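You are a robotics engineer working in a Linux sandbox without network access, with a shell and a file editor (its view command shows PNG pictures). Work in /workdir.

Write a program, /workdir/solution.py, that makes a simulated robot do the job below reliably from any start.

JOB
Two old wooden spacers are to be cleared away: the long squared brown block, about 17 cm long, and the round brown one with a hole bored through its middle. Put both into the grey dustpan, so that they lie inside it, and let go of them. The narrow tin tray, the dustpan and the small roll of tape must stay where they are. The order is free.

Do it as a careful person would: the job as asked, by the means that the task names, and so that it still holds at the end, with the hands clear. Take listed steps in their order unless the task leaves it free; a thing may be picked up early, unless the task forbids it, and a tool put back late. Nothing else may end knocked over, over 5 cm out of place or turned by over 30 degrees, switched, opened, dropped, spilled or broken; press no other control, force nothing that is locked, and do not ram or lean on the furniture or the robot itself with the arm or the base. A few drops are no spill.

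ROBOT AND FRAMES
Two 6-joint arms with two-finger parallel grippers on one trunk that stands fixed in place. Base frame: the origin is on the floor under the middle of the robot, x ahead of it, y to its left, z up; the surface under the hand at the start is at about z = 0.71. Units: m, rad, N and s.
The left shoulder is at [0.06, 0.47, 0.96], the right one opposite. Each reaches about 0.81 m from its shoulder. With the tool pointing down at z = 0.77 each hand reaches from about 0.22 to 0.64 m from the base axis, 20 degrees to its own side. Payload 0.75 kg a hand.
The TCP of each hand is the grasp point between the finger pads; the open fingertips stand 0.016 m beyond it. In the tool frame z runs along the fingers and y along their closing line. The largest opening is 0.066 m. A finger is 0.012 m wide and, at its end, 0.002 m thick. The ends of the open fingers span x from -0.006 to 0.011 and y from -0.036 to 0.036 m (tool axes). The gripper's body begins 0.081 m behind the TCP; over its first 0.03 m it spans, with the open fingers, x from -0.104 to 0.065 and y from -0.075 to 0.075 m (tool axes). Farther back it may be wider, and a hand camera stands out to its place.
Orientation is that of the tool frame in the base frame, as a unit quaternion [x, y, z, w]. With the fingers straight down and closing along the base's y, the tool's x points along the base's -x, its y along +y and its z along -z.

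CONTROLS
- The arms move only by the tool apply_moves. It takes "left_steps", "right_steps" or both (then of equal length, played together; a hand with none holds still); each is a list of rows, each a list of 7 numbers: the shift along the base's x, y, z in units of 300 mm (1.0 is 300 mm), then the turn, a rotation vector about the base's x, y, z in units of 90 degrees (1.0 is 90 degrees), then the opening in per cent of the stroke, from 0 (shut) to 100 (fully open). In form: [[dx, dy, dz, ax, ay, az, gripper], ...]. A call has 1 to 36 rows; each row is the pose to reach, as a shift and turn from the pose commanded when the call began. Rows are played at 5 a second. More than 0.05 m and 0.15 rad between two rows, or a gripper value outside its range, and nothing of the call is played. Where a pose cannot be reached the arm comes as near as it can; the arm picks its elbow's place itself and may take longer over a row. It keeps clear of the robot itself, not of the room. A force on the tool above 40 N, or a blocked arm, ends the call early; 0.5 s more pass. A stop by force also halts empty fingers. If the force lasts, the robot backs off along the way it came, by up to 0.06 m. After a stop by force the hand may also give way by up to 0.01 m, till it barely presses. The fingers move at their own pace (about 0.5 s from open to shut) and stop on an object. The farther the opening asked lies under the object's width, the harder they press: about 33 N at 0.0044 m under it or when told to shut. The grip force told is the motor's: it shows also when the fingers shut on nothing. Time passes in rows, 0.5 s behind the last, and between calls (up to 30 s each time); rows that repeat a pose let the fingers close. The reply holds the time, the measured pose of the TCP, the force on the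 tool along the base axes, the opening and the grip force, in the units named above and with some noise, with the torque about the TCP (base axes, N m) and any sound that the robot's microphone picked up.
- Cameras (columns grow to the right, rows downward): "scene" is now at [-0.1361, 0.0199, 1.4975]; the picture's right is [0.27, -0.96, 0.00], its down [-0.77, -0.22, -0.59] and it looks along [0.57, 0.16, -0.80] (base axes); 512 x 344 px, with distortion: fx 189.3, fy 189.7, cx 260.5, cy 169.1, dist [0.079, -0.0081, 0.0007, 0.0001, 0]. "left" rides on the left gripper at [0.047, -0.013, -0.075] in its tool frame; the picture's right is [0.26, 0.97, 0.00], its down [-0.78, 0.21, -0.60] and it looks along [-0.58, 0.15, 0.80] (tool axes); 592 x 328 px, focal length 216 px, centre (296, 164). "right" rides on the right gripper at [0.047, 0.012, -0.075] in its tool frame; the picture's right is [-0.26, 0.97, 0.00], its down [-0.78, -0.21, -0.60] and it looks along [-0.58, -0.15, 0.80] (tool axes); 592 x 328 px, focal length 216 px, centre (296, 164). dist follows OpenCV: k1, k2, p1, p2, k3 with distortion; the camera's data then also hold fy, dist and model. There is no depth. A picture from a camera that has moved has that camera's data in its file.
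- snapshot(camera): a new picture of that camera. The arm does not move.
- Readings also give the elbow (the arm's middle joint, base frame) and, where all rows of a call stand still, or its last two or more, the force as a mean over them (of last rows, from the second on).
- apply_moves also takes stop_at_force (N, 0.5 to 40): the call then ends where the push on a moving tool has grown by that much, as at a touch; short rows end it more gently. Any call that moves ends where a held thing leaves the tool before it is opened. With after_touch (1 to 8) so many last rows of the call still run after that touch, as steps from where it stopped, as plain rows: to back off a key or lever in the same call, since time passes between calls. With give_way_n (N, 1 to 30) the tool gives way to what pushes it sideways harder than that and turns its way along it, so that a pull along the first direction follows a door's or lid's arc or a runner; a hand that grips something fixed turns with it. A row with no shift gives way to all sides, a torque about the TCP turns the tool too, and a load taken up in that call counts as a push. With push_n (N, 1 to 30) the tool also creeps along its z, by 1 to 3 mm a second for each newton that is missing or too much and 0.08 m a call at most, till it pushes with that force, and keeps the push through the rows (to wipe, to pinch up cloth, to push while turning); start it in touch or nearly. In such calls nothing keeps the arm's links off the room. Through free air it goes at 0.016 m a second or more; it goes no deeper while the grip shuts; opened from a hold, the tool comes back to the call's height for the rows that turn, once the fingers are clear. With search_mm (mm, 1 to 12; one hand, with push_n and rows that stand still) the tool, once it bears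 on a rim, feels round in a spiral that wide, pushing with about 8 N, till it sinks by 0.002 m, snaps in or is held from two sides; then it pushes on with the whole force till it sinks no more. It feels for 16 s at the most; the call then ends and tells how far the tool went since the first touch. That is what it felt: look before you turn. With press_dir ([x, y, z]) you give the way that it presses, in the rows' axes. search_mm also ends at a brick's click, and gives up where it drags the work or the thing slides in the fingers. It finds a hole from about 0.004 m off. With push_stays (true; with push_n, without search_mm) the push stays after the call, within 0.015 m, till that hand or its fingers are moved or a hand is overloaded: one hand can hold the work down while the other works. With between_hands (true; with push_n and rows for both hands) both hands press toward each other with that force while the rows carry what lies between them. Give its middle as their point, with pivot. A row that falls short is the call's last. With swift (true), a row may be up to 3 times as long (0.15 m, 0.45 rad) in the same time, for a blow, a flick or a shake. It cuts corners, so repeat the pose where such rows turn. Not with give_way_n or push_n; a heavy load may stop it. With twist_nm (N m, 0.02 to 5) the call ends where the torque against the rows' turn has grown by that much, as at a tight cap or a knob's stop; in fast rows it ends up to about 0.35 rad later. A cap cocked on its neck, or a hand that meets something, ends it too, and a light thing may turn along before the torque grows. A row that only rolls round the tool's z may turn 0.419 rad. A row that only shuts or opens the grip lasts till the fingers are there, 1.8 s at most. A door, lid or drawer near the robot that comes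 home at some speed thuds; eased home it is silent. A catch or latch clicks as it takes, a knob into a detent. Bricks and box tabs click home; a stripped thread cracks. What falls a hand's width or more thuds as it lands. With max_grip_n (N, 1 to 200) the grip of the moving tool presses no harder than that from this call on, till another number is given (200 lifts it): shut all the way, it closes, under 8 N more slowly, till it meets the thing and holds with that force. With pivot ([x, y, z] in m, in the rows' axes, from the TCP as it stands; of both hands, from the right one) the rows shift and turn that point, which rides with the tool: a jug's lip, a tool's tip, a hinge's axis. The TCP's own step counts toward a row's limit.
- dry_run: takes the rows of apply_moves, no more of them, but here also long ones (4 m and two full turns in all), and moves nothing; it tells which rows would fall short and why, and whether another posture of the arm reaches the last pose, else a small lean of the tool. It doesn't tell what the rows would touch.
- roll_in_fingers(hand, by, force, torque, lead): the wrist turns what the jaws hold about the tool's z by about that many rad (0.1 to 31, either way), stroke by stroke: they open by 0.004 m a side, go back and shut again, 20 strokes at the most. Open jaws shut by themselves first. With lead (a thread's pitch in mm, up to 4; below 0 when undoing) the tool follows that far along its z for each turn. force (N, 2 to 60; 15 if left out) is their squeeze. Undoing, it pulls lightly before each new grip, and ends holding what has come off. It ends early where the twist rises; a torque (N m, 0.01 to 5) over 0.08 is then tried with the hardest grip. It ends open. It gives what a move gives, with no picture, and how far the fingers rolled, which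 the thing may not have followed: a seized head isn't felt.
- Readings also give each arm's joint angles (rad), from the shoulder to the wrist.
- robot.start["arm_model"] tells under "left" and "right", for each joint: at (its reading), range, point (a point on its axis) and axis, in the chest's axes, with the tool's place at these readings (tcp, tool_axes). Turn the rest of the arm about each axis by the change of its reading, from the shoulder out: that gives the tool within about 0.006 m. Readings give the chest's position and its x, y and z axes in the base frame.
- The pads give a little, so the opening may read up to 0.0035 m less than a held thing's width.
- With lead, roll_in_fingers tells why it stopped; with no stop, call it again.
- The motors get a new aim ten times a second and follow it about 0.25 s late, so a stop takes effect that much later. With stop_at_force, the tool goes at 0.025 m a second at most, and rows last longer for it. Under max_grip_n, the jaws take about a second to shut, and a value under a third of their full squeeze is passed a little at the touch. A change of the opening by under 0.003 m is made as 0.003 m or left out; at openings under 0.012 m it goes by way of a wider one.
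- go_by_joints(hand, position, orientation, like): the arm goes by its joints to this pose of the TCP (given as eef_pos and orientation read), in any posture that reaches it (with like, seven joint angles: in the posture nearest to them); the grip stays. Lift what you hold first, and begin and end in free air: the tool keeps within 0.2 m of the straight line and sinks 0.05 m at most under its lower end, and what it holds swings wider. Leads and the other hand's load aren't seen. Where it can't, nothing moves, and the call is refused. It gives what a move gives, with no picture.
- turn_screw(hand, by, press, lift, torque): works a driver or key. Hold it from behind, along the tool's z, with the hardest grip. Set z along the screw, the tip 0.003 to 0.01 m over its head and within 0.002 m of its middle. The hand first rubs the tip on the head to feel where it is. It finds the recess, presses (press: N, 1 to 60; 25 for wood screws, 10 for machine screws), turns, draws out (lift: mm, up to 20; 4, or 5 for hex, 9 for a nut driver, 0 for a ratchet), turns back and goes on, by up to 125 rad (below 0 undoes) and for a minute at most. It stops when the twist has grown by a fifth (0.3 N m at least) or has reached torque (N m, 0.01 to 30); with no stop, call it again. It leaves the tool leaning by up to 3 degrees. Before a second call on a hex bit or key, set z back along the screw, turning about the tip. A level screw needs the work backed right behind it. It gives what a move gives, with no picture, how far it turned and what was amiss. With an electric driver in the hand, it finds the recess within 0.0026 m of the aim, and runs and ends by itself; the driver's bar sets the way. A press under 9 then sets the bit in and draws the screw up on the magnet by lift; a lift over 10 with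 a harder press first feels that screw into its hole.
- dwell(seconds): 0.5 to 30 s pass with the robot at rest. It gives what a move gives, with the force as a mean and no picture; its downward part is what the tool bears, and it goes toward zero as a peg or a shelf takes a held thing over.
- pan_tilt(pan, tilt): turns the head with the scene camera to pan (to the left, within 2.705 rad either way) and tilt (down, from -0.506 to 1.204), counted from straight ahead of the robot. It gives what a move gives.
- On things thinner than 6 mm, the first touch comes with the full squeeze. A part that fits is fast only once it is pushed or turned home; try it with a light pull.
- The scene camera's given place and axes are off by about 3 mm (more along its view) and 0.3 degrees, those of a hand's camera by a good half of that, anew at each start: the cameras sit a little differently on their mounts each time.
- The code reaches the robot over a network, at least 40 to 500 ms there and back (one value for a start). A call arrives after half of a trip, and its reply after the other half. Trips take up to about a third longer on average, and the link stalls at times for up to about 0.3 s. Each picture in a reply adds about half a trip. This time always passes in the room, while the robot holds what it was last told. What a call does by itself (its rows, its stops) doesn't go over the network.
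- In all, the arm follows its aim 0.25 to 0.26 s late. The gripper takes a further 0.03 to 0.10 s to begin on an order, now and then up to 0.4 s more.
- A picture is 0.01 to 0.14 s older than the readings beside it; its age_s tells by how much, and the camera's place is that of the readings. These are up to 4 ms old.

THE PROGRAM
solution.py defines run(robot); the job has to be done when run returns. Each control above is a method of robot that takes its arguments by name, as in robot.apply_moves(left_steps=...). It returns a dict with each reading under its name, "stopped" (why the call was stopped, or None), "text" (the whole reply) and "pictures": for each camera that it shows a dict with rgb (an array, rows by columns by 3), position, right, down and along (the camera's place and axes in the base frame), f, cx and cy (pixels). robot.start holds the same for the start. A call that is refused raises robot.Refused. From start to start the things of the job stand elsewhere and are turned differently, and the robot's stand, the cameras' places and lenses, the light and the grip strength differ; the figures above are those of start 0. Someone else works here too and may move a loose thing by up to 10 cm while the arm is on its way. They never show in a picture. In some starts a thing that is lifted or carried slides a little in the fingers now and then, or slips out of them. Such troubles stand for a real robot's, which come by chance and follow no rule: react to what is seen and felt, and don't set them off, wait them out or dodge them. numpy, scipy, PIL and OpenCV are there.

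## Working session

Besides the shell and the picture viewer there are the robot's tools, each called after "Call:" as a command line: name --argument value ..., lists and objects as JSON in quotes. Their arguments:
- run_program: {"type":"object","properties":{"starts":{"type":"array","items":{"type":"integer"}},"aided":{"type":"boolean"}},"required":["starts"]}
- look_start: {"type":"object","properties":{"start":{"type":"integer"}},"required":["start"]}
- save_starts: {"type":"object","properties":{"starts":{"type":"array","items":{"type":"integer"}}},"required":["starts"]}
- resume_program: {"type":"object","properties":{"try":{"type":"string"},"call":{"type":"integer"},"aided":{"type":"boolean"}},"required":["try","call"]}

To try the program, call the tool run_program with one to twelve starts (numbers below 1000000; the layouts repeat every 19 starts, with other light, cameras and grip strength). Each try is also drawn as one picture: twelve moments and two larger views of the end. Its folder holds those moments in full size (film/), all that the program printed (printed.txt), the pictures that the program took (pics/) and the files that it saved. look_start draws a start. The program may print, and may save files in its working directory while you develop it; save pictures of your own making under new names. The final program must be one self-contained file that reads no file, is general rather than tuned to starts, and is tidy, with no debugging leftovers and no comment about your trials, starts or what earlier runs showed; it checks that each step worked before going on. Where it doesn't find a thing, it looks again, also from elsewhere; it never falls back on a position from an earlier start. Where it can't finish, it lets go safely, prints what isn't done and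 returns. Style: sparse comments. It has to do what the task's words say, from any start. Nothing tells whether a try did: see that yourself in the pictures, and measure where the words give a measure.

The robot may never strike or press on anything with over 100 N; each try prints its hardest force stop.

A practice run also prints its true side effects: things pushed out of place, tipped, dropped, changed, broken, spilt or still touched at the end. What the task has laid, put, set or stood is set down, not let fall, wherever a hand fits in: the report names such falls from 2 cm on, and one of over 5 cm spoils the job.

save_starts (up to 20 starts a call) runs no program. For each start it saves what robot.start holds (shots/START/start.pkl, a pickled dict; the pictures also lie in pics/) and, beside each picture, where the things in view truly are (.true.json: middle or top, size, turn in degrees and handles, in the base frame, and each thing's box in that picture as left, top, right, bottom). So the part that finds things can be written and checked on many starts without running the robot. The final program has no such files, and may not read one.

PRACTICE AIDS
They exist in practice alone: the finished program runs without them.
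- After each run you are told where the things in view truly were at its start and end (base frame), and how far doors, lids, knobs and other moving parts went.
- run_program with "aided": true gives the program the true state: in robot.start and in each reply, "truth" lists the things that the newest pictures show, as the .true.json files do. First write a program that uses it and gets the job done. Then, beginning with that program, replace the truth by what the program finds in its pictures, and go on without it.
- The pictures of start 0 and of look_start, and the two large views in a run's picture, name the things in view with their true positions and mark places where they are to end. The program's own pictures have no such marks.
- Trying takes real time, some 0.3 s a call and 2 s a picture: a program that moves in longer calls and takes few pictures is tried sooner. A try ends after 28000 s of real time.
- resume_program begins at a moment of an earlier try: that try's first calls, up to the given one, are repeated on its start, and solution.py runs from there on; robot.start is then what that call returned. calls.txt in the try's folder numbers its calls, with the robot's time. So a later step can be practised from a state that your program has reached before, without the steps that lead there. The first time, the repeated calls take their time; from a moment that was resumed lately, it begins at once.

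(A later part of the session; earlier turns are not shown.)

```bash
cd /workdir && cat src/f_job.py; cat build.sh dbg.py replay.py slips.py
```

```text
# ---------------------------------------------------------------- the job

def sight(view, shape, guess, pivot, slack, shifts, spins):
    """Finds a shape in a hand camera's picture, starting from the best of the shifts and spins of the guess."""
    _, start = max((best_shift(view, shape, guess.moved(0, spin), shifts, 5) for spin in spins), key=lambda s: s[0])
    return fit(view, shape, start, slack, (14, 10, 7, 5, 4, 4), prior=guess, pivot=pivot, tolerance=2.5)


def span(half, step=0.003):
    return step * np.arange(-round(half / step), round(half / step) + 1)


def attempt(step, *args):
    try:
        step(*args)
    except Trouble as trouble:
        print(trouble)
        return False
    return True


class Job:
    def __init__(self, robot):
        self.robot = robot
        self.arms = {hand: Arm(robot, hand) for hand in HANDS}
        self.forms = dict(FORMS)
        self.pan, self.things, self.first_seen, self.bare = None, {}, {}, None

    def head_view(self):
        return View(self.robot.snapshot(camera="scene")["pictures"]["scene"])

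    def top_views(self):
        for pan, tilt in HEAD_POSES:
            self.robot.pan_tilt(pan=pan, tilt=tilt)
            yield TopView(self.head_view())

    def survey(self):
        for arm in self.arms.values():
            arm.park()
        self.pan, self.things, self.bare = None, {}, None
        for top in self.top_views():
            for name in FORMS:
                if name not in self.things and (found := top.find_wood(self.forms[name])):
                    self.things[name] = Thing(found[0], found[1].pose)
                    self.first_seen.setdefault(name, found[1].pose)
            for thing in self.things.values():
                top.view.hide(thing.corners, 1)
            if self.pan is None and (found := top.find_pan(self.first_seen.get("pan"))):
                self.pan, self.bare = Pan(found.pose), top.bare(0.07)
                self.first_seen.setdefault("pan", found.pose)
            if self.pan and len(self.things) == len(FORMS):
                return self.refit_in_pan(top.view)
        raise Trouble("not everything is in sight")

    def refit_in_pan(self, view):
        view.unhide()
        self.pan.hide_near_walls(view)
        for thing in self.things.values():
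            if self.pan.outside(thing.pose.p) < 0:
                start = thing.pose.moved(UP * PAN_SHEET)
                thing.pose = fit(view, thing.form.shape, start, FLAT_SLACK, (3, 2, 2), tolerance=1.0).pose

    def locate(self, arm, thing, forms, search):
        view, fits = arm.look(), []
        oblong = thing.form.name == "block"
        shifts = grid(span(search * (1 + oblong)), span(search), [0]) @ thing.pose.R.T
        slack = (0.02, 0.02, 0.008, 0.06, 0.06, 0.1 if oblong else 1e-4)
        for form in forms:
            guess = thing.pose.moved(UP * (form.size[2] - thing.form.size[2]) / 2)
            found = sight(view, form.shape, guess, arm.pose.p, slack, shifts, span(0.08 * oblong, 0.08)[:, None] * UP)
            found.quality *= evenness(view, form, found.pose)
            fits.append((found.quality - 0.1 * ((found.pose.p[2] - guess.p[2]) / 0.015) ** 2 + 0.1 * (form is thing.form),
                         form, found))
        _, form, found = max(fits, key=lambda f: f[0])
        if found.quality < 0.55 or found.seen < 0.25:
            raise Trouble(f"the {form.name} is not where it was seen")
        if form is not thing.form:
            self.forms[form.name] = [form]
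            raise Trouble(f"the {form.name} lies on its other side")
        return Thing(form, arm.level_by(found.pose) @ found.pose)

    def grasp(self, arm, thing, grip):
        """Shuts the fingers on the thing and gives the grip that came of it."""
        def tool(back):
            return thing.pose @ grip.tool @ Pose.level(0, 0, -back)

        form = thing.form
        arm.jaws = grip.opening
        arm.travel(tool(0.13))
        arm.nudge(tool(0.09))
        thing = self.locate(arm, thing, self.forms[form.name], 0.03)
        arm.nudge(tool(0.06))
        arm.nudge(tool(0.038))
        thing = self.locate(arm, thing, [form], 0.015)
        self.forms = dict(FORMS)
        way = tool(0).R[:, 2]
        arm.settle(tool(0), way)
        deep = arm.advance(tool(0), way) < 0.008
        if deep:
            arm.set_jaws(0)
        if not (deep and form.fits(arm.opening)):
            if form.name == "block":
                self.draw_off_wall(arm, thing, grip)
            raise Trouble(f"the fingers did not get round the {form.name}")
        arm.load, arm.reach = form, form.reach
        held = thing.pose.inv() @ arm.pose
        held.p[1] = grip.tool.p[1]
        return replace(grip, tool=held)

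    def draw_off_wall(self, arm, thing, grip):
        """A block against the tray's wall is taken above the rim and drawn toward where it first lay."""
        across = thing.pose.R[:, 1]
        shift = np.clip((self.first_seen["block"].p - thing.pose.p) @ across, -0.025, 0.025)
        for back in (0.016, 0.02, 0.024) if abs(shift) > 0.006 else ():
            arm.set_jaws(grip.opening)
            arm.nudge(thing.pose @ grip.tool @ Pose.level(0, 0, -back))
            arm.set_jaws(0)
            if thing.form.fits(arm.opening):
                arm.settle(arm.pose.moved(across * shift), UP)
                return

    def check_grip(self, arm, grip):
        """The grip as it now is: the load may have slid or turned in the fingers."""
        view = arm.look()
        view.move(arm.pose.inv())
        round_one = arm.load.name == "wheel"
        found = sight(view, arm.load.shape, grip.tool.inv(), np.zeros(3),
                      (0.006, 0.004, 0.008, 0.12, 0.12, 1e-4) if round_one else (0.008, 0.0015, 0.008, 0.02, 0.12, 0.02),
                      grid(span(0.012), [0], span(0.015) + 0.012), grid(span(0.12 * round_one, 0.12), span(0.24, 0.08), [0]))
        return replace(grip, tool=found.pose.inv()) if found.quality > 0.55 else grip

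    def check_aim(self, arm, grip):
        """The grip as the head camera sees it, which also is to see the dustpan where it was."""
        view, load = self.head_view(), Thing(arm.load, arm.pose @ grip.tool.inv())
        for name, thing in self.things.items():
            if name != load.form.name:
                view.hide(thing.corners, 1)
        _, start = best_shift(view, load.form.shape, load.pose, grid(span(0.021), span(0.021), [0]), 1.5)
        slack = (0.012, 0.012, 0.002, 0.03, 0.03, 0.04 if load.form.name == "block" else 1e-4)
        found = fit(view, load.form.shape, start, slack, (3, 2, 2, 2), prior=load.pose, tolerance=1.0)
        arm.hide_in(view)
        view.hide(load.corners, 2)
        pan = TopView(view).find_pan(self.pan.pose)
        if pan and np.abs(pan.pose(PAN_SHAPE.corners) - self.pan.pose(PAN_SHAPE.corners)).max() > 0.02:
            raise Trouble("the dustpan is not where it was seen")
        return replace(grip, tool=found.pose.inv() @ arm.pose) if found.quality > 0.35 else grip

    def hover(self, arm, grip, spots):
        """Brings the load over the best of the spots. Gives the grip and that spot."""
        for there in (False, True, True):
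            grip = self.check_grip(arm, grip)
            bulk = grip.tool.inv()(arm.load.shape.corners)
            _, goal = spots.best(arm.hand, grip, arm.pose if there else None)
            if goal is None:
                raise Trouble(f"no place for the {arm.load.name} is within reach")
            above = (goal @ grip.tool).moved(spots.slide + UP * CARRY)
            shift, spin = arm.pose.to(above)
            if there and np.linalg.norm(shift[:2]) < 0.035 and np.linalg.norm(spin) < 0.3:
                break
            arm.rise(UP, arm.pose.p[2] + BENCH + CARRY - arm.pose(bulk)[:, 2].min())
            arm.travel(above, bulk)
        return grip, goal

    def place(self, arm, grip, spots):
        for _ in range(3):
            arm.rise(UP, arm.pose.p[2] + BENCH + CARRY - (arm.pose @ grip.tool.inv())(arm.load.shape.corners)[:, 2].min())
            grip, goal = self.hover(arm, grip, spots)
            arm.nudge((goal @ grip.tool).moved(spots.slide + UP * 0.068))
            tool = goal @ (self.check_aim(arm, grip) if spots.in_pan else grip).tool
            arm.settle(tool.moved(spots.slide), UP)
            if all(arm.advance(tool.moved(shift), -UP) < 0.006 for shift in (spots.slide + UP * 0.036, UP * 0.02)):
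                arm.settle(tool, UP)
                arm.lower()
                if arm.pose.p[2] < tool.p[2] + 0.015:
                    arm.load = None
                    return
        raise Trouble(f"the {arm.load.name} met something on its way down")

    def carry_out(self, move):
        arm, source = self.arms[move.hand], move.thing.pose
        try:
            grip = self.grasp(arm, move.thing, move.grip)
            if not attempt(self.place, arm, grip, move.spots) and arm.load:
                self.place(arm, grip, Spots(arm.load, Pose.level(*source.p[:2], BENCH, source.yaw), np.zeros((1, 3)),
                                            move.spots.obstacles, False))
        finally:
            if arm.load:
                attempt(arm.lower)
            arm.let_go(move.grip.opening)

    def left_to_do(self):
        return [name for name in FORMS if not (self.pan and name in self.things and self.pan.holds(self.things[name]))]

    def work(self):
        for moves_left in range(MAX_MOVES, -1, -1):
            if not attempt(self.survey):
                continue
            if not (self.left_to_do() and moves_left):
                return
            move = plan_next(self.pan, self.things["block"], self.things["wheel"], self.bare)
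            if move.hand is None:
                return print("nothing more is within reach")
            attempt(self.carry_out, move)


def run(robot):
    job = Job(robot)
    job.work()
    undone = job.left_to_do()
    print(f"Not done: not seen in the dustpan: {', '.join(undone)}." if undone else "Both lie in the dustpan.")
cat src/[a-z]_*.py > lib.py
cp lib.py solution.py
[ "$1" = final ] || cat dbg.py >> solution.py


# ======== development only
import pickle, traceback, time as _time
_run = run
class _Proxy:
    def __init__(s, robot):
        s.robot = robot; s.start = robot.start; s.log = []; s.Refused = robot.Refused
    def __getattr__(s, name):
        def call(**kw):
            try:
                r = getattr(s.robot, name)(**kw)
            except s.robot.Refused as e:
                s.log.append((name, kw, ('refused', str(e)))); raise
            s.log.append((name, kw, r)); return r
        return call
def run(robot):
    p = _Proxy(robot); t0 = _time.process_time()
    try:
        _run(p)
    except BaseException:
        print(traceback.format_exc())
    print('calls', len(p.log), 'cpu %.0f' % (_time.process_time() - t0), 't', [r['t'] for _, _, r in p.log if isinstance(r, dict) and 't' in r][-1:])
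    pickle.dump((robot.start, p.log), open('log.pkl', 'wb'))
"""replay.py RUN [-v]: re-runs the try's own solution on its log, drawing every fit."""
import sys,pickle,glob,types,numpy as np,cv2
from dev import tile,tr,tpose,draw
np.set_printoptions(precision=1,suppress=True,linewidth=220)
def load(run):
    a,_,b=str(run).partition('.');d=glob.glob(f'/workdir/runs/{int(a):03d}_start{b or "*"}')[0]
    src=open(d+'/solution.py').read().split('# ======== development only')[0]
    m=types.ModuleType('m');sys.modules['m']=m;exec(compile(src,'m','exec'),m.__dict__)
    return d,m,pickle.load(open(d+'/log.pkl','rb'))
def I(v): return ','.join('%d'%round(x) for x in v)
def near(r,p):
    T=[t for t in r.get('truth',[]) if 'wood' in t['name']]
    if not T: return ''
    t=min(T,key=lambda t:np.linalg.norm(t['centre']-p))
    return '| %s y%d t%d'%(I((t['centre']-p)*1000),t['yaw'],t['tilt'])
class End(BaseException): pass
def replay(run,verbose=True,quiet=False):
    d,m,(start,log)=load(run)
    class R:
        class Refused(Exception): pass
        def __init__(s): s.start=start;s.i=0
        def __getattr__(s,name):
            def call(**kw):
                if s.i>=len(log): raise End
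                n,k,r=log[s.i];s.i+=1
                assert n==name,(s.i,n,name)
                if isinstance(r,tuple): raise R.Refused(r[1])
                return r
            return call
    robot=R();ims={};fits=[]
    def draw(view,shape,pose,col,text=''):
        k=1
        if robot.i not in ims: ims[robot.i]=[cv2.putText(view.rgb[...,::-1].astype('u1').copy(),str(robot.i),(4,16),0,.6,(0,255,255),2),0]
        im=ims[robot.i][0];ims[robot.i][1]+=1
        P,n,c=m.outline(view,shape,pose);uv=view.project(pose(P));ok=view.sample(uv)[:,5]>.99
        for (u,v),o in zip(uv,ok):
            if abs(u)<5000 and abs(v)<5000: cv2.circle(im,(int(round(u)),int(round(v))),1 if view.dist is None else 0,col if o else (0,0,255),-1)
        cv2.putText(im,text,(4,16+14*ims[robot.i][1]),0,.45,(0,255,255),1)
    sight=m.sight
    def sight2(view,shape,guess,tool,*a,**k):
        f=sight(view,shape,guess,tool,*a,**k);s,w=guess.to(f.pose)
        name='pan' if shape is m.PAN_SHAPE else 'wheel' if len(shape.corners)>20 else 'block'
        fits.append((robot.i,name,f,guess))
        if not quiet: print('   #%d sight %s q %.2f seen %.2f'%(robot.i,name,f.quality,f.seen),I(s*1000),'rot',I(np.degrees(w)),'rel',I((f.pose.p-tool)*1000))
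        draw(view,shape,f.pose,(0,255,0),'%s %.2f %.2f'%(name,f.quality,f.seen));return f
    m.sight=sight2
    fp,fw=m.TopView.find_pan,m.TopView.find_wood
    def fp2(s,*a,**k):
        f=fp(s,*a,**k)
        if not quiet: print('   #%d scene pan'%robot.i,f and '%s %d q%.2f s%.2f'%(I(f.pose.p[:2]*1000),np.degrees(f.pose.yaw),f.quality,f.seen))
        draw(s.view,m.PAN_SHAPE,f.pose if f else m.Pose.level(9,9,0),(0,255,0),'pan %.2f'%f.quality if f else 'no pan');return f
    def fw2(s,forms,*a,**k):
        f=fw(s,forms,*a,**k)
        if not quiet: print('   #%d scene'%robot.i,forms[0].name,f and '%s %d q%.2f w%.3f'%(I(f[1].pose.p*1000),np.degrees(f[1].pose.yaw),f[1].quality,f[0].width))
        if f: draw(s.view,f[0].shape,f[1].pose,(255,255,0),'%s %.2f'%(f[0].name,f[1].quality))
        return f
    m.TopView.find_pan,m.TopView.find_wood=fp2,fw2
    play=m.Arm.play
    def play2(s,poses,*a,**k):
        b=s.told;st=[f.f_code.co_name for f in frames()]
        try: return play(s,poses,*a,**k)
        finally:
            r=log[robot.i-1][2];h=s.hand
            if verbose: print('#%d'%robot.i,h[0],'/'.join(st[:2][::-1]),'at',I(s.told.p*1000),'cmd',I((poses[-1].p-b.p)*1000),'got',I((s.told.p-b.p)*1000),'F',I(r[h+'_force']),'M %.1f'%getattr(s,'moment',0),'op %.1f'%(1000*s.opening),'r %.3f'%m.posture(h,s.told.p,s.told.R)[0],near(r,s.told.p),(r['stopped'] or '')[:70])
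    def frames():
        f=sys._getframe(2)
        while f and f.f_code.co_filename=='m': yield f;f=f.f_back
    m.Arm.play=play2
    pn=m.plan_next
    def pn2(pan,*a,**k):
        mv=pn(pan,*a,**k)
        if not quiet:
            import t4;print('   PLAN',t4.show(mv,pan))
        return mv
    m.plan_next=pn2
    ca=m.Job.check_aim
    def ca2(s,arm,grip):
        g=ca(s,arm,grip)
        if not quiet: print('   #%d aim'%robot.i,'same' if g is grip else I(((arm.pose@g.tool.inv()).p-(arm.pose@grip.tool.inv()).p)*1000))
        return g
    m.Job.check_aim=ca2
    try: m.run(robot)
    except End: print('log ended')
    return [v[0] for v in ims.values()],fits
if __name__=='__main__':
    ims,_=replay(sys.argv[1],'-v' in sys.argv)
    cv2.imwrite('/workdir/pics/a.png',tile(ims[:12],3))
    if len(ims)>12: cv2.imwrite('/workdir/pics/b.png',tile(ims[12:24],3))
from replay import *
for a in sys.argv[1:]:
  for g in sorted(glob.glob('runs/%03d_start*'%int(a))):
    start,log=pickle.load(open(g+'/log.pkl','rb'));src=None
    for i,(n,k,r) in enumerate(log,1):
        if n!='apply_moves' or not isinstance(r,dict): continue
        h='left' if 'left_steps' in k else 'right';p=np.array(r[h+'_eef_pos'])
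        if k[h+'_steps'][-1][6]>0: src=None
        elif src is None:
            src=p;T=tr(r);nm=min([x for x in('offcut','wheel') if x in T],key=lambda x:np.linalg.norm(T[x]['centre']-p)) if T.keys()&{'offcut','wheel'} else None;c0=nm and np.array(T[nm]['centre'])
        if r['stopped'] and 'left the tool' in r['stopped']:
            t=next((tr(x[2])[nm] for x in log[i+2:] if isinstance(x[2],dict) and nm in tr(x[2])),None)
            print(g[5:],i,nm,r['stopped'][:18],'tool moved',I((p-src)*1000),'landed',t and (I((t['centre']-c0)*1000),t['yaw'],t['tilt']))
```

```bash
cd /workdir && python3 replay.py 14.3 -v 2>&1 | cut -c1-200 | head -150
```

```text
#1 l park/travel at 252,519,1007 cmd -93,431,-2 got -91,430,5 F 10,2,4 M -1.7 op 66.1 r 0.317 | 113,-223,-267 y15 t0 
#2 r park/travel at 252,-520,1006 cmd -174,-282,-9 got -172,-283,-3 F 12,-1,4 M -2.1 op 66.1 r 0.316 | 198,128,-267 y-90 t0 
   #4 scene block 454,-399,737 0 q0.99 w0.035
   #4 scene wheel 364,289,742 1 q1.00 w0.043
   #4 scene pan 478,-110 89 q0.96 s1.00
   PLAN block r c=3.1 tilt 0 off [0. 0.] lean 4 reach 0.400>0.517 bend 0.7>0.9 roll 0.2>-0.7 at [0.045 0.074]
#5 r grasp/travel at 447,-401,878 cmd 201,121,-126 got 195,119,-128 F -14,-4,0 M 1.8 op 52.1 r 0.412 | 3,9,-139 y-90 t0 
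#6 r grasp/nudge at 459,-397,844 cmd 7,2,-38 got 12,5,-34 F 5,0,6 M 1.9 op 52.1 r 0.411 | -9,5,-105 y-90 t0 
   #7 sight block q 1.00 seen 0.72 3,10,-2 rot 0,-1,-1 rel -3,8,-108
   #7 sight block q 1.00 seen 0.78 20,3,2 rot 0,-2,-1 rel 14,1,-112
#8 r grasp/nudge at 454,-390,809 cmd -4,7,-35 got -5,6,-35 F 5,0,5 M 1.9 op 52.1 r 0.402 | -5,-2,-70 y-90 t0 
#9 r grasp/nudge at 451,-389,784 cmd 1,1,-22 got -4,1,-25 F -10,-2,5 M 2.2 op 52.1 r 0.402 | -1,-3,-45 y-90 t0 
   #10 sight block q 1.00 seen 0.77 0,0,0 rot 0,-1,0 rel 4,0,-48
#11 r settle/nudge at 458,-389,783 cmd 7,1,9 got 7,1,-1 F 16,3,-6 M -2.7 op 52.1 r 0.401 | -8,-3,-44 y-90 t0 
#12 r settle/nudge at 454,-390,782 cmd -3,-1,1 got -3,-2,-1 F 16,2,-6 M -2.7 op 52.1 r 0.398 | -4,-2,-43 y-90 t0 
#13 r advance/nudge at 456,-390,777 cmd -4,0,-19 got 1,1,-5 F 3,0,6 M 2.2 op 52.1 r 0.397 | -6,-2,-38 y-90 t0 
#14 r advance/nudge at 455,-388,768 cmd -1,0,-9 got -1,2,-9 F 5,1,5 M 1.8 op 52.1 r 0.396 | -5,-4,-29 y-90 t0 
#15 r advance/nudge at 452,-389,757 cmd 0,-1,-10 got -3,-1,-11 F -5,0,4 M 1.5 op 52.1 r 0.396 | -2,-3,-18 y-90 t0 
#16 r advance/nudge at 451,-390,748 cmd 2,-1,-9 got -1,-1,-9 F -8,-1,5 M 1.8 op 52.1 r 0.396 | -1,-2,-9 y-90 t0 
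#17 r grasp/set_jaws at 452,-390,748 cmd 0,0,0 got 1,0,0 F -4,-1,8 M 3.2 op 34.6 r 0.396 | -2,-2,-9 y-90 t0 
#18 r rise/nudge at 451,-391,834 cmd 4,1,105 got -1,0,87 F -3,-2,-12 M -4.3 op 34.6 r 0.402 | -2,-1,-9 y-90 t0 
   #19 sight block q 1.00 seen 0.38 -2,1,-1 rot 0,0,0 rel -4,1,11
#20 r hover/travel at 412,-48,855 cmd -46,347,10 got -39,343,21 F -17,-20,-3 M 1.0 op 34.6 r 0.544 | 2,-8,-10 y-4 t3 
   #21 sight block q 0.94 seen 0.39 -4,0,-1 rot 0,-1,0 rel -8,1,10
#22 r place/nudge at 407,-44,827 cmd -7,1,-34 got -5,3,-28 F 4,5,4 M 1.7 op 34.6 r 0.543 | 3,-9,-10 y-4 t1 
   #23 scene pan 477,-111 89 q0.95 s0.40
   #23 aim 6,-22,0
#24 r settle/nudge at 398,-28,821 cmd -8,19,0 got -9,16,-6 F -16,-22,-1 M 1.3 op 34.6 r 0.553 | 2,-9,-10 y-5 t0 
#25 r settle/nudge at 398,-22,821 cmd 1,3,0 got 1,6,0 F 2,2,2 M 0.9 op 34.6 r 0.555 | 3,-8,-10 y-6 t1 
#26 r settle/nudge at 398,-24,821 cmd 1,-2,4 got -1,-1,0 F 2,4,-1 M -0.8 op 34.6 r 0.555 | 2,-8,-10 y-6 t1 
#27 r advance/nudge at 399,-25,814 cmd 1,-2,-13 got 1,-1,-8 F 3,3,3 M 1.2 op 34.6 r 0.552 | 3,-8,-10 y-6 t1 
#28 r advance/nudge at 398,-25,803 cmd 0,0,-12 got -1,0,-11 F -6,-7,2 M 1.4 op 34.6 r 0.552 | 3,-9,-10 y-6 t1 
#29 r advance/nudge at 400,-25,792 cmd 0,0,-13 got 1,0,-12 F 1,1,3 M 1.4 op 34.6 r 0.552 | 3,-9,-10 y-6 t1 
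#30 r advance/nudge at 397,-53,776 cmd 2,-23,6 got -3,-28,-15 F 16,21,-9 M -5.0 op 34.6 r 0.531 | 3,-9,-10 y-6 t0 
#31 r advance/nudge at 399,-51,776 cmd 1,1,-6 got 2,2,-1 F 12,17,-7 M -3.8 op 34.6 r 0.530 | 3,-9,-10 y-6 t1 
#32 r place/lower at 402,-48,762 cmd 0,0,0 got 3,4,-14 F 0,0,4 M 1.8 op 34.6 r 0.529 | 4,-8,-11 y-6 t3 
#33 r place/lower at 403,-47,751 cmd 0,0,0 got 1,1,-11 F -1,-2,8 M 4.4 op 34.6 r 0.528 | 3,-9,-10 y-6 t2 
#34 r place/lower at 403,-47,751 cmd 0,0,0 got 0,0,0 F 0,-1,9 M 4.7 op 34.6 r 0.528 | 3,-9,-10 y-6 t2 
#35 r let_go/set_jaws at 403,-47,750 cmd 0,0,0 got 0,0,-1 F -1,0,5 M 2.5 op 52.4 r 0.528 | 4,-8,-10 y-6 t2 
#36 r rise/nudge at 402,-50,796 cmd 0,1,69 got -1,-3,46 F 13,17,-7 M -4.5 op 52.4 r 0.526 | 5,-5,-56 y-6 t2 
#37 r rise/nudge at 402,-51,856 cmd 0,0,64 got 0,-1,60 F -3,-3,-8 M -3.6 op 52.4 r 0.536 | 5,-4,-116 y-6 t2 
#38 r park/travel at 253,-512,1024 cmd -152,-469,144 got -149,-461,168 F -1,1,-10 M -1.6 op 52.4 r 0.326 | 154,457,-284 y-6 t2 
   #40 scene block 411,-63,737 82 q0.86 w0.035
   #40 scene wheel 364,289,742 1 q1.00 w0.043
   #40 scene pan 479,-113 90 q0.97 s0.81
   PLAN wheel l c=7.1 tilt 0 off [0.   0.04] lean 0 reach 0.391>0.439 bend 0.7>0.8 roll 1.2>0.7 at RELAY [0.31 0.14]
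#41 l grasp/travel at 397,287,889 cmd 152,-236,-117 got 146,-232,-119 F -12,8,0 M 1.9 op 66.1 r 0.408 | -32,9,-149 y15 t0 
#42 l grasp/nudge at 407,281,854 cmd 6,-5,-39 got 10,-6,-35 F 4,-1,6 M 2.1 op 66.1 r 0.404 | -42,15,-114 y15 t0 
   #43 sight wheel q 0.96 seen 0.65 6,6,-3 rot 1,-3,0 rel -37,13,-114
#44 l grasp/nudge at 405,287,819 cmd -3,6,-35 got -3,6,-35 F 3,-2,6 M 2.2 op 66.1 r 0.386 | -40,9,-79 y15 t0 
#45 l grasp/nudge at 403,286,796 cmd 0,0,-22 got -2,0,-24 F -1,1,6 M 2.2 op 66.1 r 0.385 | -38,10,-56 y15 t0 
   #46 sight wheel q 0.94 seen 0.58 0,-1,1 rot 0,0,0 rel -38,6,-54
#47 l advance/nudge at 405,285,785 cmd 1,0,-12 got 2,-1,-11 F 3,-2,6 M 2.4 op 66.1 r 0.382 | -40,11,-45 y15 t0 
#48 l advance/nudge at 404,287,772 cmd -1,1,-12 got -1,1,-13 F 3,-2,6 M 2.4 op 66.1 r 0.380 | -39,9,-32 y15 t0 
#49 l advance/nudge at 402,288,759 cmd 0,0,-12 got -2,1,-13 F -5,2,6 M 2.2 op 66.1 r 0.380 | -37,8,-19 y15 t0 
#50 l grasp/set_jaws at 402,287,759 cmd 0,0,0 got 0,0,0 F -6,2,7 M 2.8 op 41.4 r 0.380 | -37,13,-18 y11 t1 
#51 l rise/nudge at 400,290,842 cmd 3,-2,102 got -2,3,83 F -2,0,-15 M -5.4 op 41.4 r 0.387 | -38,12,-18 y11 t1 
   #52 sight wheel q 0.92 seen 0.24 3,1,-2 rot 1,0,0 rel 3,-38,15
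#53 l hover/travel at 356,137,858 cmd -51,-153,3 got -44,-153,16 F -11,14,-4 M -0.0 op 41.4 r 0.449 | -37,9,-17 y20 t1 
   #54 sight wheel q 0.76 seen 0.24 0,0,0 rot 0,0,0 rel 3,-39,15
#55 l place/nudge at 350,135,826 cmd -7,0,-36 got -6,-2,-32 F 0,0,1 M 0.3 op 41.4 r 0.444 | -37,8,-15 y20 t3 
#56 l settle/nudge at 347,135,825 cmd 0,2,3 got -2,0,-1 F 0,-1,-2 M -1.1 op 41.4 r 0.443 | -37,8,-15 y19 t3 
#57 l settle/nudge at 349,138,825 cmd 1,2,0 got 2,3,0 F 3,-4,-2 M -1.1 op 41.4 r 0.443 | -38,9,-15 y19 t3 
#58 l advance/nudge at 348,138,814 cmd -1,0,-15 got -1,0,-11 F 4,-2,3 M 0.9 op 41.4 r 0.441 | -38,8,-15 y20 t3 
#59 l advance/nudge at 348,136,803 cmd 0,-1,-11 got -1,-2,-11 F 2,-3,2 M 0.6 op 41.4 r 0.441 | -38,8,-15 y20 t3 
#60 l advance/nudge at 349,137,792 cmd 1,1,-11 got 2,1,-11 F 4,-3,1 M 0.4 op 41.4 r 0.439 | -37,8,-15 y20 t3 
#61 l advance/nudge at 348,138,783 cmd -1,0,-9 got -1,1,-9 F 3,-3,3 M 1.1 op 41.4 r 0.438 | -38,8,-15 y20 t3 
#62 l advance/nudge at 348,138,774 cmd 1,-1,-8 got 0,-1,-9 F -1,1,2 M 0.7 op 41.4 r 0.438 | -38,8,-15 y19 t3 
#63 l place/lower at 349,137,758 cmd 0,0,0 got 1,-1,-16 F -2,2,12 M 5.3 op 41.4 r 0.438 | -38,9,-15 y19 t3 
#64 l place/lower at 348,137,758 cmd 0,0,0 got 0,0,0 F -2,2,8 M 3.7 op 41.4 r 0.438 | -37,9,-15 y19 t3 
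#65 l let_go/set_jaws at 348,137,757 cmd 0,0,0 got -1,0,-1 F -8,9,3 M 1.3 op 66.1 r 0.437 | -37,9,-17 y19 t0 
#66 l rise/nudge at 346,139,802 cmd 2,-2,62 got -2,2,45 F -2,2,-9 M -3.9 op 66.1 r 0.438 | -35,7,-62 y19 t0 
#67 l rise/nudge at 347,138,861 cmd 0,0,58 got 1,-1,60 F -2,1,-10 M -3.9 op 66.1 r 0.449 | -37,8,-121 y19 t0 
#68 l park/travel at 254,514,1013 cmd -97,382,139 got -92,376,152 F 2,-2,-10 M -2.4 op 66.1 r 0.321 | 56,-368,-273 y19 t0 
   #70 scene block 411,-63,737 82 q0.81 w0.035
   #70 scene wheel 310,139,742 0 q0.98 w0.043
   #70 scene pan 479,-113 90 q0.94 s0.80
   PLAN wheel r c=5.0 tilt 24 off [ 0.005 -0.04 ] lean 0 reach 0.573>0.531 bend 0.8>0.6 roll 0.6>-0.1 at [ 0.051 -0.03 ]
#71 r grasp/travel at 301,72,878 cmd 47,590,-143 got 48,584,-146 F -7,-22,0 M 2.1 op 66.1 r 0.531 | 9,74,-138 y19 t0 
#72 r grasp/nudge at 308,88,844 cmd 11,17,-33 got 7,16,-34 F -9,-22,1 M 2.3 op 66.1 r 0.543 | 2,58,-104 y19 t0 
   #73 sight wheel q 1.00 seen 0.58 -6,20,5 rot 2,0,0 rel -4,72,-97
#74 r grasp/nudge at 317,113,820 cmd 8,25,-24 got 9,25,-24 F -9,-24,4 M 3.2 op 66.1 r 0.560 | -7,33,-80 y19 t0 
#75 r grasp/nudge at 322,121,800 cmd 6,6,-20 got 5,8,-20 F -11,-28,2 M 1.5 op 66.1 r 0.568 | -12,25,-60 y19 t0 
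   #76 sight wheel q 0.98 seen 0.50 -1,0,0 rot 1,0,0 rel -19,35,-55
#77 r advance/nudge at 325,124,792 cmd 3,1,-12 got 3,3,-8 F -1,1,4 M 2.4 op 66.1 r 0.570 | -15,22,-52 y19 t0 
#78 r advance/nudge at 328,121,774 cmd 3,1,-14 got 2,-3,-18 F -11,-25,5 M 2.6 op 66.1 r 0.569 | -18,25,-34 y19 t0 
#79 r advance/nudge at 334,129,765 cmd 5,7,-8 got 6,8,-9 F -12,-29,5 M 2.5 op 66.1 r 0.578 | -24,17,-25 y19 t0 
#80 r grasp/set_jaws at 334,129,765 cmd 0,0,0 got 0,0,0 F -10,-25,4 M 1.8 op 46.7 r 0.579 | -22,16,-25 y19 t0 
#81 r rise/nudge at 332,125,776 cmd 1,3,105 got -1,-4,12 F -11,-32,0 M 0.1 op 43.7 r 0.576 | -19,19,-28 y16 t7 stopped in row 6 (right hand): the force on the tool passed its limit 
#82 r rise/nudge at 331,122,776 cmd 2,6,87 got -2,-3,-1 F -12,-29,2 M 0.8 op 43.3 r 0.572 | -20,20,-28 y16 t7 stopped in row 5 (right hand): the force on the tool passed its limit 
#83 r rise/nudge at 330,119,777 cmd 4,9,90 got -1,-3,1 F -11,-28,0 M 0.1 op 43.3 r 0.564 | -19,20,-28 y16 t9 stopped in row 5 (right hand): the force on the tool passed its limit 
   #84 sight wheel q 1.00 seen 0.24 -3,0,4 rot 2,-7,0 rel 11,40,19
#85 r rise/nudge at 329,114,777 cmd 1,2,95 got -1,-5,0 F -10,-25,0 M -0.3 op 43.3 r 0.558 | -19,20,-28 y16 t9 stopped in row 6 (right hand): the force on the tool passed its limit 
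#86 r rise/nudge at 331,120,842 cmd 2,7,94 got 2,6,65 F 13,30,-10 M -7.2 op 43.3 r 0.547 | -17,23,-27 y15 t15 
#87 r rise/nudge at 331,121,861 cmd -1,-1,17 got 0,1,19 F 11,29,-8 M -6.5 op 43.3 r 0.545 | -17,23,-26 y15 t16 
#88 r hover/travel at 533,-86,885 cmd 206,-210,-4 got 202,-207,24 F -23,-17,-5 M 0.4 op 43.3 r 0.541 | -26,24,-23 y17 t5 
   #89 sight wheel q 1.00 seen 0.24 0,0,0 rot 0,0,0 rel 11,39,19
#90 r place/nudge at 538,-91,836 cmd 4,-4,-50 got 5,-5,-50 F -20,-15,-2 M 0.7 op 43.3 r 0.546 | -27,22,-25 y17 t2 
   #91 scene pan 478,-113 90 q0.95 s0.53
   #91 aim 0,-12,0
#92 r settle/nudge at 541,-75,839 cmd -1,14,0 got 3,16,4 F 6,4,2 M 0.5 op 43.3 r 0.546 | -26,22,-25 y17 t5 
#93 r settle/nudge at 538,-77,837 cmd -2,-1,7 got -2,-2,-2 F 12,9,-4 M -3.0 op 43.3 r 0.545 | -26,22,-25 y17 t4 
#94 r advance/nudge at 535,-79,825 cmd -3,-2,-24 got -3,-1,-12 F 4,4,2 M 0.8 op 43.3 r 0.542 | -26,22,-25 y17 t4 
#95 r advance/nudge at 533,-79,810 cmd 2,1,-11 got -2,0,-14 F -11,-10,2 M 1.5 op 43.3 r 0.542 | -26,23,-24 y17 t3 
#96 r advance/nudge at 535,-78,801 cmd 4,1,-7 got 2,1,-10 F -20,-16,0 M 0.9 op 43.3 r 0.543 | -26,22,-25 y17 t3 
#97 r advance/nudge at 536,-78,788 cmd 2,0,-13 got 1,0,-13 F -17,-13,0 M 0.5 op 43.3 r 0.543 | -26,22,-25 y17 t3 
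#98 r place/lower at 538,-76,772 cmd 0,0,0 got 2,2,-16 F -15,-12,8 M 4.1 op 43.3 r 0.543 | -26,22,-24 y17 t4 
#99 r place/lower at 539,-76,772 cmd 0,0,0 got 1,0,0 F -8,-6,6 M 3.3 op 43.3 r 0.544 | -26,22,-24 y17 t4 
#100 r let_go/set_jaws at 539,-76,773 cmd 0,0,0 got 0,0,0 F -15,-11,4 M 2.3 op 66.1 r 0.544 | -27,22,-29 y19 t0 
#101 r rise/nudge at 527,-87,823 cmd -11,-12,70 got -12,-12,50 F 18,15,-6 M -4.5 op 66.1 r 0.527 | -15,34,-79 y19 t0 
#102 r rise/nudge at 525,-90,853 cmd 0,0,37 got -2,-2,29 F -3,-2,-8 M -4.2 op 66.1 r 0.531 | -13,37,-109 y19 t0 
#103 r rise/nudge at 528,-88,859 cmd 2,2,7 got 3,2,7 F -3,-1,-8 M -3.9 op 66.1 r 0.533 | -16,34,-115 y19 t0 
#104 r park/travel at 259,-515,1032 cmd -278,-432,141 got -269,-427,173 F 7,0,-1 M -2.0 op 66.1 r 0.334 | 149,460,-292 y-6 t2 
   #106 scene block 413,-63,737 82 q0.88 w0.035
   #106 scene wheel 516,-60,742 0 q0.79 w0.043
   #106 scene pan 479,-112 90 q0.96 s0.63
Both lie in the dustpan.
```

Call:
run_program --starts '[100,101,102,103,104,105,106,107,108,109,110,111]' --aided true

```text
start 100: the program ran to its end; ended at 229 s after 121 calls; force stops 0; side effects: none; picture: runs/015_start100/film.png
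truly, at the start (base frame, m): wood offcut middle [0.45, -0.281, 0.739], turned -90.0 degrees; dustpan middle [0.375, 0.035, 0.742], turned 11.0 degrees; bored wood wheel middle [0.295, 0.357, 0.74], turned -124.0 degrees; tin spares tray middle [0.45, -0.281, 0.73], turned 0.0 degrees
truly, at the end (base frame, m): wood offcut middle [0.435, -0.02, 0.74], turned 103.0 degrees; dustpan middle [0.374, 0.034, 0.742], turned 11.0 degrees; bored wood wheel middle [0.411, 0.078, 0.744], turned -84.0 degrees; tin spares tray middle [0.45, -0.281, 0.73], turned 0.0 degrees
the block has slipped out
the block has slipped out
the wheel has slipped out
Both lie in the dustpan.
calls 121 cpu 12 t [228.4]

start 101: the program ran to its end; ended at 324 s after 188 calls; force stops 0; side effects: none; picture: runs/015_start101/film.png
truly, at the start (base frame, m): wood offcut middle [0.5, -0.273, 0.739], turned -90.0 degrees; dustpan middle [0.561, 0.081, 0.742], turned 174.0 degrees; bored wood wheel middle [0.581, 0.349, 0.74], turned -137.0 degrees; tin spares tray middle [0.5, -0.273, 0.73], turned 0.0 degrees
truly, at the end (base frame, m): wood offcut middle [0.503, 0.005, 0.74], turned -98.0 degrees; dustpan middle [0.561, 0.081, 0.742], turned 174.0 degrees; bored wood wheel middle [0.514, 0.116, 0.744], turned 96.0 degrees
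the wheel is not where it was seen
the wheel has slipped out
the wheel has slipped out
the wheel has slipped out
the wheel has slipped out
the wheel has slipped out
the wheel has slipped out
Both lie in the dustpan.
calls 188 cpu 16 t [323.4]

start 102: the program ran to its end; ended at 141 s after 73 calls; force stops 1, the hardest at 40 N; side effects: none; picture: runs/015_start102/film.png
truly, at the start (base frame, m): wood offcut middle [0.45, -0.366, 0.739], turned -90.0 degrees; dustpan middle [0.506, -0.008, 0.742], turned 4.0 degrees; bored wood wheel middle [0.334, 0.313, 0.74], turned 35.0 degrees; tin spares tray middle [0.45, -0.366, 0.73], turned 0.0 degrees
truly, at the end (base frame, m): wood offcut middle [0.561, -0.067, 0.74], turned 100.0 degrees; dustpan middle [0.506, -0.008, 0.742], turned 4.0 degrees; bored wood wheel middle [0.55, 0.026, 0.744], turned 146.0 degrees; tin spares tray middle [0.45, -0.366, 0.73], turned 0.0 degrees
Both lie in the dustpan.
calls 73 cpu 9 t [141.2]

start 103: the program ran to its end; ended at 144 s after 69 calls; force stops 0; side effects: none; picture: runs/015_start103/film.png
truly, at the start (base frame, m): wood offcut middle [0.396, -0.37, 0.739], turned -90.0 degrees; dustpan middle [0.466, -0.022, 0.742], turned 71.0 degrees; bored wood wheel middle [0.408, 0.312, 0.74], turned 177.0 degrees; tin spares tray middle [0.396, -0.37, 0.73], turned 0.0 degrees
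truly, at the end (base frame, m): wood offcut middle [0.412, 0.05, 0.74], turned 159.0 degrees; dustpan middle [0.466, -0.023, 0.742], turned 72.0 degrees; bored wood wheel middle [0.502, 0.019, 0.744], turned -88.0 degrees; tin spares tray middle [0.396, -0.37, 0.73], turned 0.0 degrees
Both lie in the dustpan.
calls 69 cpu 13 t [143.4]

start 104: the program ran to its end; ended at 204 s after 101 calls; force stops 3, the hardest at 40 N; side effects: none; picture: runs/015_start104/film.png
truly, at the start (base frame, m): wood offcut middle [0.45, -0.319, 0.739], turned -90.0 degrees; dustpan middle [0.492, -0.011, 0.742], turned 52.0 degrees; bored wood wheel middle [0.34, 0.28, 0.74], turned -179.0 degrees; tin spares tray middle [0.45, -0.319, 0.73], turned 0.0 degrees; insulating tape roll middle [0.65, -0.399, 0.718], turned -90.0 degrees
truly, at the end (base frame, m): wood offcut middle [0.577, -0.012, 0.74], turned 143.0 degrees; dustpan middle [0.491, -0.011, 0.742], turned 52.0 degrees; bored wood wheel middle [0.492, 0.051, 0.744], turned -56.0 degrees; tin spares tray middle [0.45, -0.319, 0.73], turned 0.0 degrees
Both lie in the dustpan.
calls 101 cpu 11 t [203.8]

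start 105: the program ran to its end; ended at 135 s after 68 calls; force stops 0; side effects: none; picture: runs/015_start105/film.png
truly, at the start (base frame, m): wood offcut middle [0.366, -0.32, 0.739], turned -90.0 degrees; dustpan middle [0.451, -0.049, 0.742], turned 95.0 degrees; bored wood wheel middle [0.369, 0.392, 0.74], turned 124.0 degrees; tin spares tray middle [0.366, -0.32, 0.73], turned 0.0 degrees
truly, at the end (base frame, m): wood offcut middle [0.378, -0.003, 0.74], turned -176.0 degrees; dustpan middle [0.451, -0.049, 0.742], turned 95.0 degrees; bored wood wheel middle [0.476, 0.008, 0.744], turned -148.0 degrees; tin spares tray middle [0.366, -0.32, 0.73], turned 0.0 degrees
Both lie in the dustpan.
calls 68 cpu 9 t [134.5]

start 106: the program ran to its end; ended at 237 s after 111 calls; force stops 0; side effects: none; picture: runs/015_start106/film.png
truly, at the start (base frame, m): wood offcut middle [0.45, -0.474, 0.739], turned -90.0 degrees; dustpan middle [0.558, -0.214, 0.742], turned 78.0 degrees; bored wood wheel middle [0.411, 0.161, 0.74], turned -69.0 degrees; tin spares tray middle [0.45, -0.474, 0.73], turned 0.0 degrees
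truly, at the end (base frame, m): wood offcut middle [0.495, -0.15, 0.74], turned 172.0 degrees; dustpan middle [0.558, -0.215, 0.742], turned 78.0 degrees; bored wood wheel middle [0.597, -0.171, 0.744], turned -149.0 degrees; tin spares tray middle [0.45, -0.474, 0.73], turned 0.0 degrees
the wheel is not where it was seen
Both lie in the dustpan.
calls 111 cpu 19 t [235.9]

start 107: the program ran to its end; ended at 287 s after 155 calls; force stops 0; side effects: none; picture: runs/015_start107/film.png
truly, at the start (base frame, m): wood offcut middle [0.383, -0.37, 0.739], turned -90.0 degrees; dustpan middle [0.391, -0.069, 0.742], turned 167.0 degrees; bored wood wheel middle [0.439, 0.242, 0.74], turned -120.0 degrees; tin spares tray middle [0.383, -0.37, 0.73], turned 0.0 degrees; insulating tape roll middle [0.583, -0.45, 0.718], turned -90.0 degrees
truly, at the end (base frame, m): wood offcut middle [0.328, -0.126, 0.74], turned -101.0 degrees; dustpan middle [0.391, -0.069, 0.742], turned 167.0 degrees; bored wood wheel middle [0.351, -0.022, 0.744], turned 88.0 degrees; tin spares tray middle [0.383, -0.37, 0.73], turned 0.0 degrees; insulating tape roll middle [0.583, -0.45, 0.718], turned -90.0 degrees
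the block has slipped out
the wheel has slipped out
the wheel has slipped out
the wheel has slipped out
the wheel has slipped out
Both lie in the dustpan.
calls 155 cpu 14 t [286.9]

start 108: the program ran to its end; ended at 331 s after 187 calls; force stops 0; side effects: none; picture: runs/015_start108/film.png
truly, at the start (base frame, m): wood offcut middle [0.45, -0.473, 0.739], turned -90.0 degrees; dustpan middle [0.598, -0.182, 0.742], turned -130.0 degrees; bored wood wheel middle [0.452, 0.21, 0.74], turned 20.0 degrees; tin spares tray middle [0.45, -0.473, 0.73], turned 0.0 degrees
truly, at the end (base frame, m): wood offcut middle [0.506, -0.165, 0.74], turned -38.0 degrees; dustpan middle [0.598, -0.182, 0.742], turned -130.0 degrees; bored wood wheel middle [0.587, -0.233, 0.744], turned -37.0 degrees; tin spares tray middle [0.45, -0.473, 0.73], turned 0.0 degrees
the block has slipped out
the block has slipped out
the block has slipped out
the wheel has slipped out
the wheel has slipped out
Both lie in the dustpan.
calls 187 cpu 31 t [330.7]

start 109: the program ran to its end; ended at 242 s after 123 calls; force stops 2, the hardest at 40 N; side effects: none; picture: runs/015_start109/film.png
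truly, at the start (base frame, m): wood offcut middle [0.5, -0.262, 0.739], turned -90.0 degrees; dustpan middle [0.529, 0.001, 0.742], turned -94.0 degrees; bored wood wheel middle [0.513, 0.283, 0.74], turned -171.0 degrees; tin spares tray middle [0.5, -0.262, 0.73], turned 0.0 degrees
truly, at the end (base frame, m): wood offcut middle [0.448, -0.036, 0.74], turned -6.0 degrees; dustpan middle [0.53, 0.002, 0.742], turned -94.0 degrees; bored wood wheel middle [0.545, -0.032, 0.744], turned -108.0 degrees
the wheel has slipped out
no place for the wheel is within reach
Both lie in the dustpan.
calls 123 cpu 17 t [241.7]

start 110: the program ran to its end; ended at 246 s after 117 calls; force stops 0; side effects: none; picture: runs/015_start110/film.png
truly, at the start (base frame, m): wood offcut middle [0.45, -0.41, 0.739], turned -90.0 degrees; dustpan middle [0.581, -0.098, 0.742], turned 84.0 degrees; bored wood wheel middle [0.291, 0.21, 0.74], turned -112.0 degrees; tin spares tray middle [0.45, -0.41, 0.73], turned 0.0 degrees; insulating tape roll middle [0.65, -0.49, 0.718], turned -90.0 degrees
truly, at the end (base frame, m): wood offcut middle [0.509, -0.049, 0.74], turned 171.0 degrees; dustpan middle [0.578, -0.103, 0.742], turned 86.0 degrees; bored wood wheel middle [0.589, -0.071, 0.744], turned -67.0 degrees; tin spares tray middle [0.45, -0.41, 0.73], turned 0.0 degrees
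the wheel has slipped out
Both lie in the dustpan.
calls 117 cpu 17 t [245.6]

start 111: the program ran to its end; ended at 137 s after 72 calls; force stops 0; side effects: none; picture: runs/015_start111/film.png
truly, at the start (base frame, m): wood offcut middle [0.5, -0.296, 0.739], turned -90.0 degrees; dustpan middle [0.476, 0.013, 0.742], turned 58.0 degrees; bored wood wheel middle [0.417, 0.355, 0.74], turned 72.0 degrees; tin spares tray middle [0.5, -0.296, 0.73], turned 0.0 degrees
truly, at the end (base frame, m): wood offcut middle [0.44, 0.094, 0.74], turned -33.0 degrees; dustpan middle [0.474, 0.01, 0.742], turned 59.0 degrees; bored wood wheel middle [0.517, 0.043, 0.744], turned 151.0 degrees
Both lie in the dustpan.
calls 72 cpu 8 t [137.0]
```

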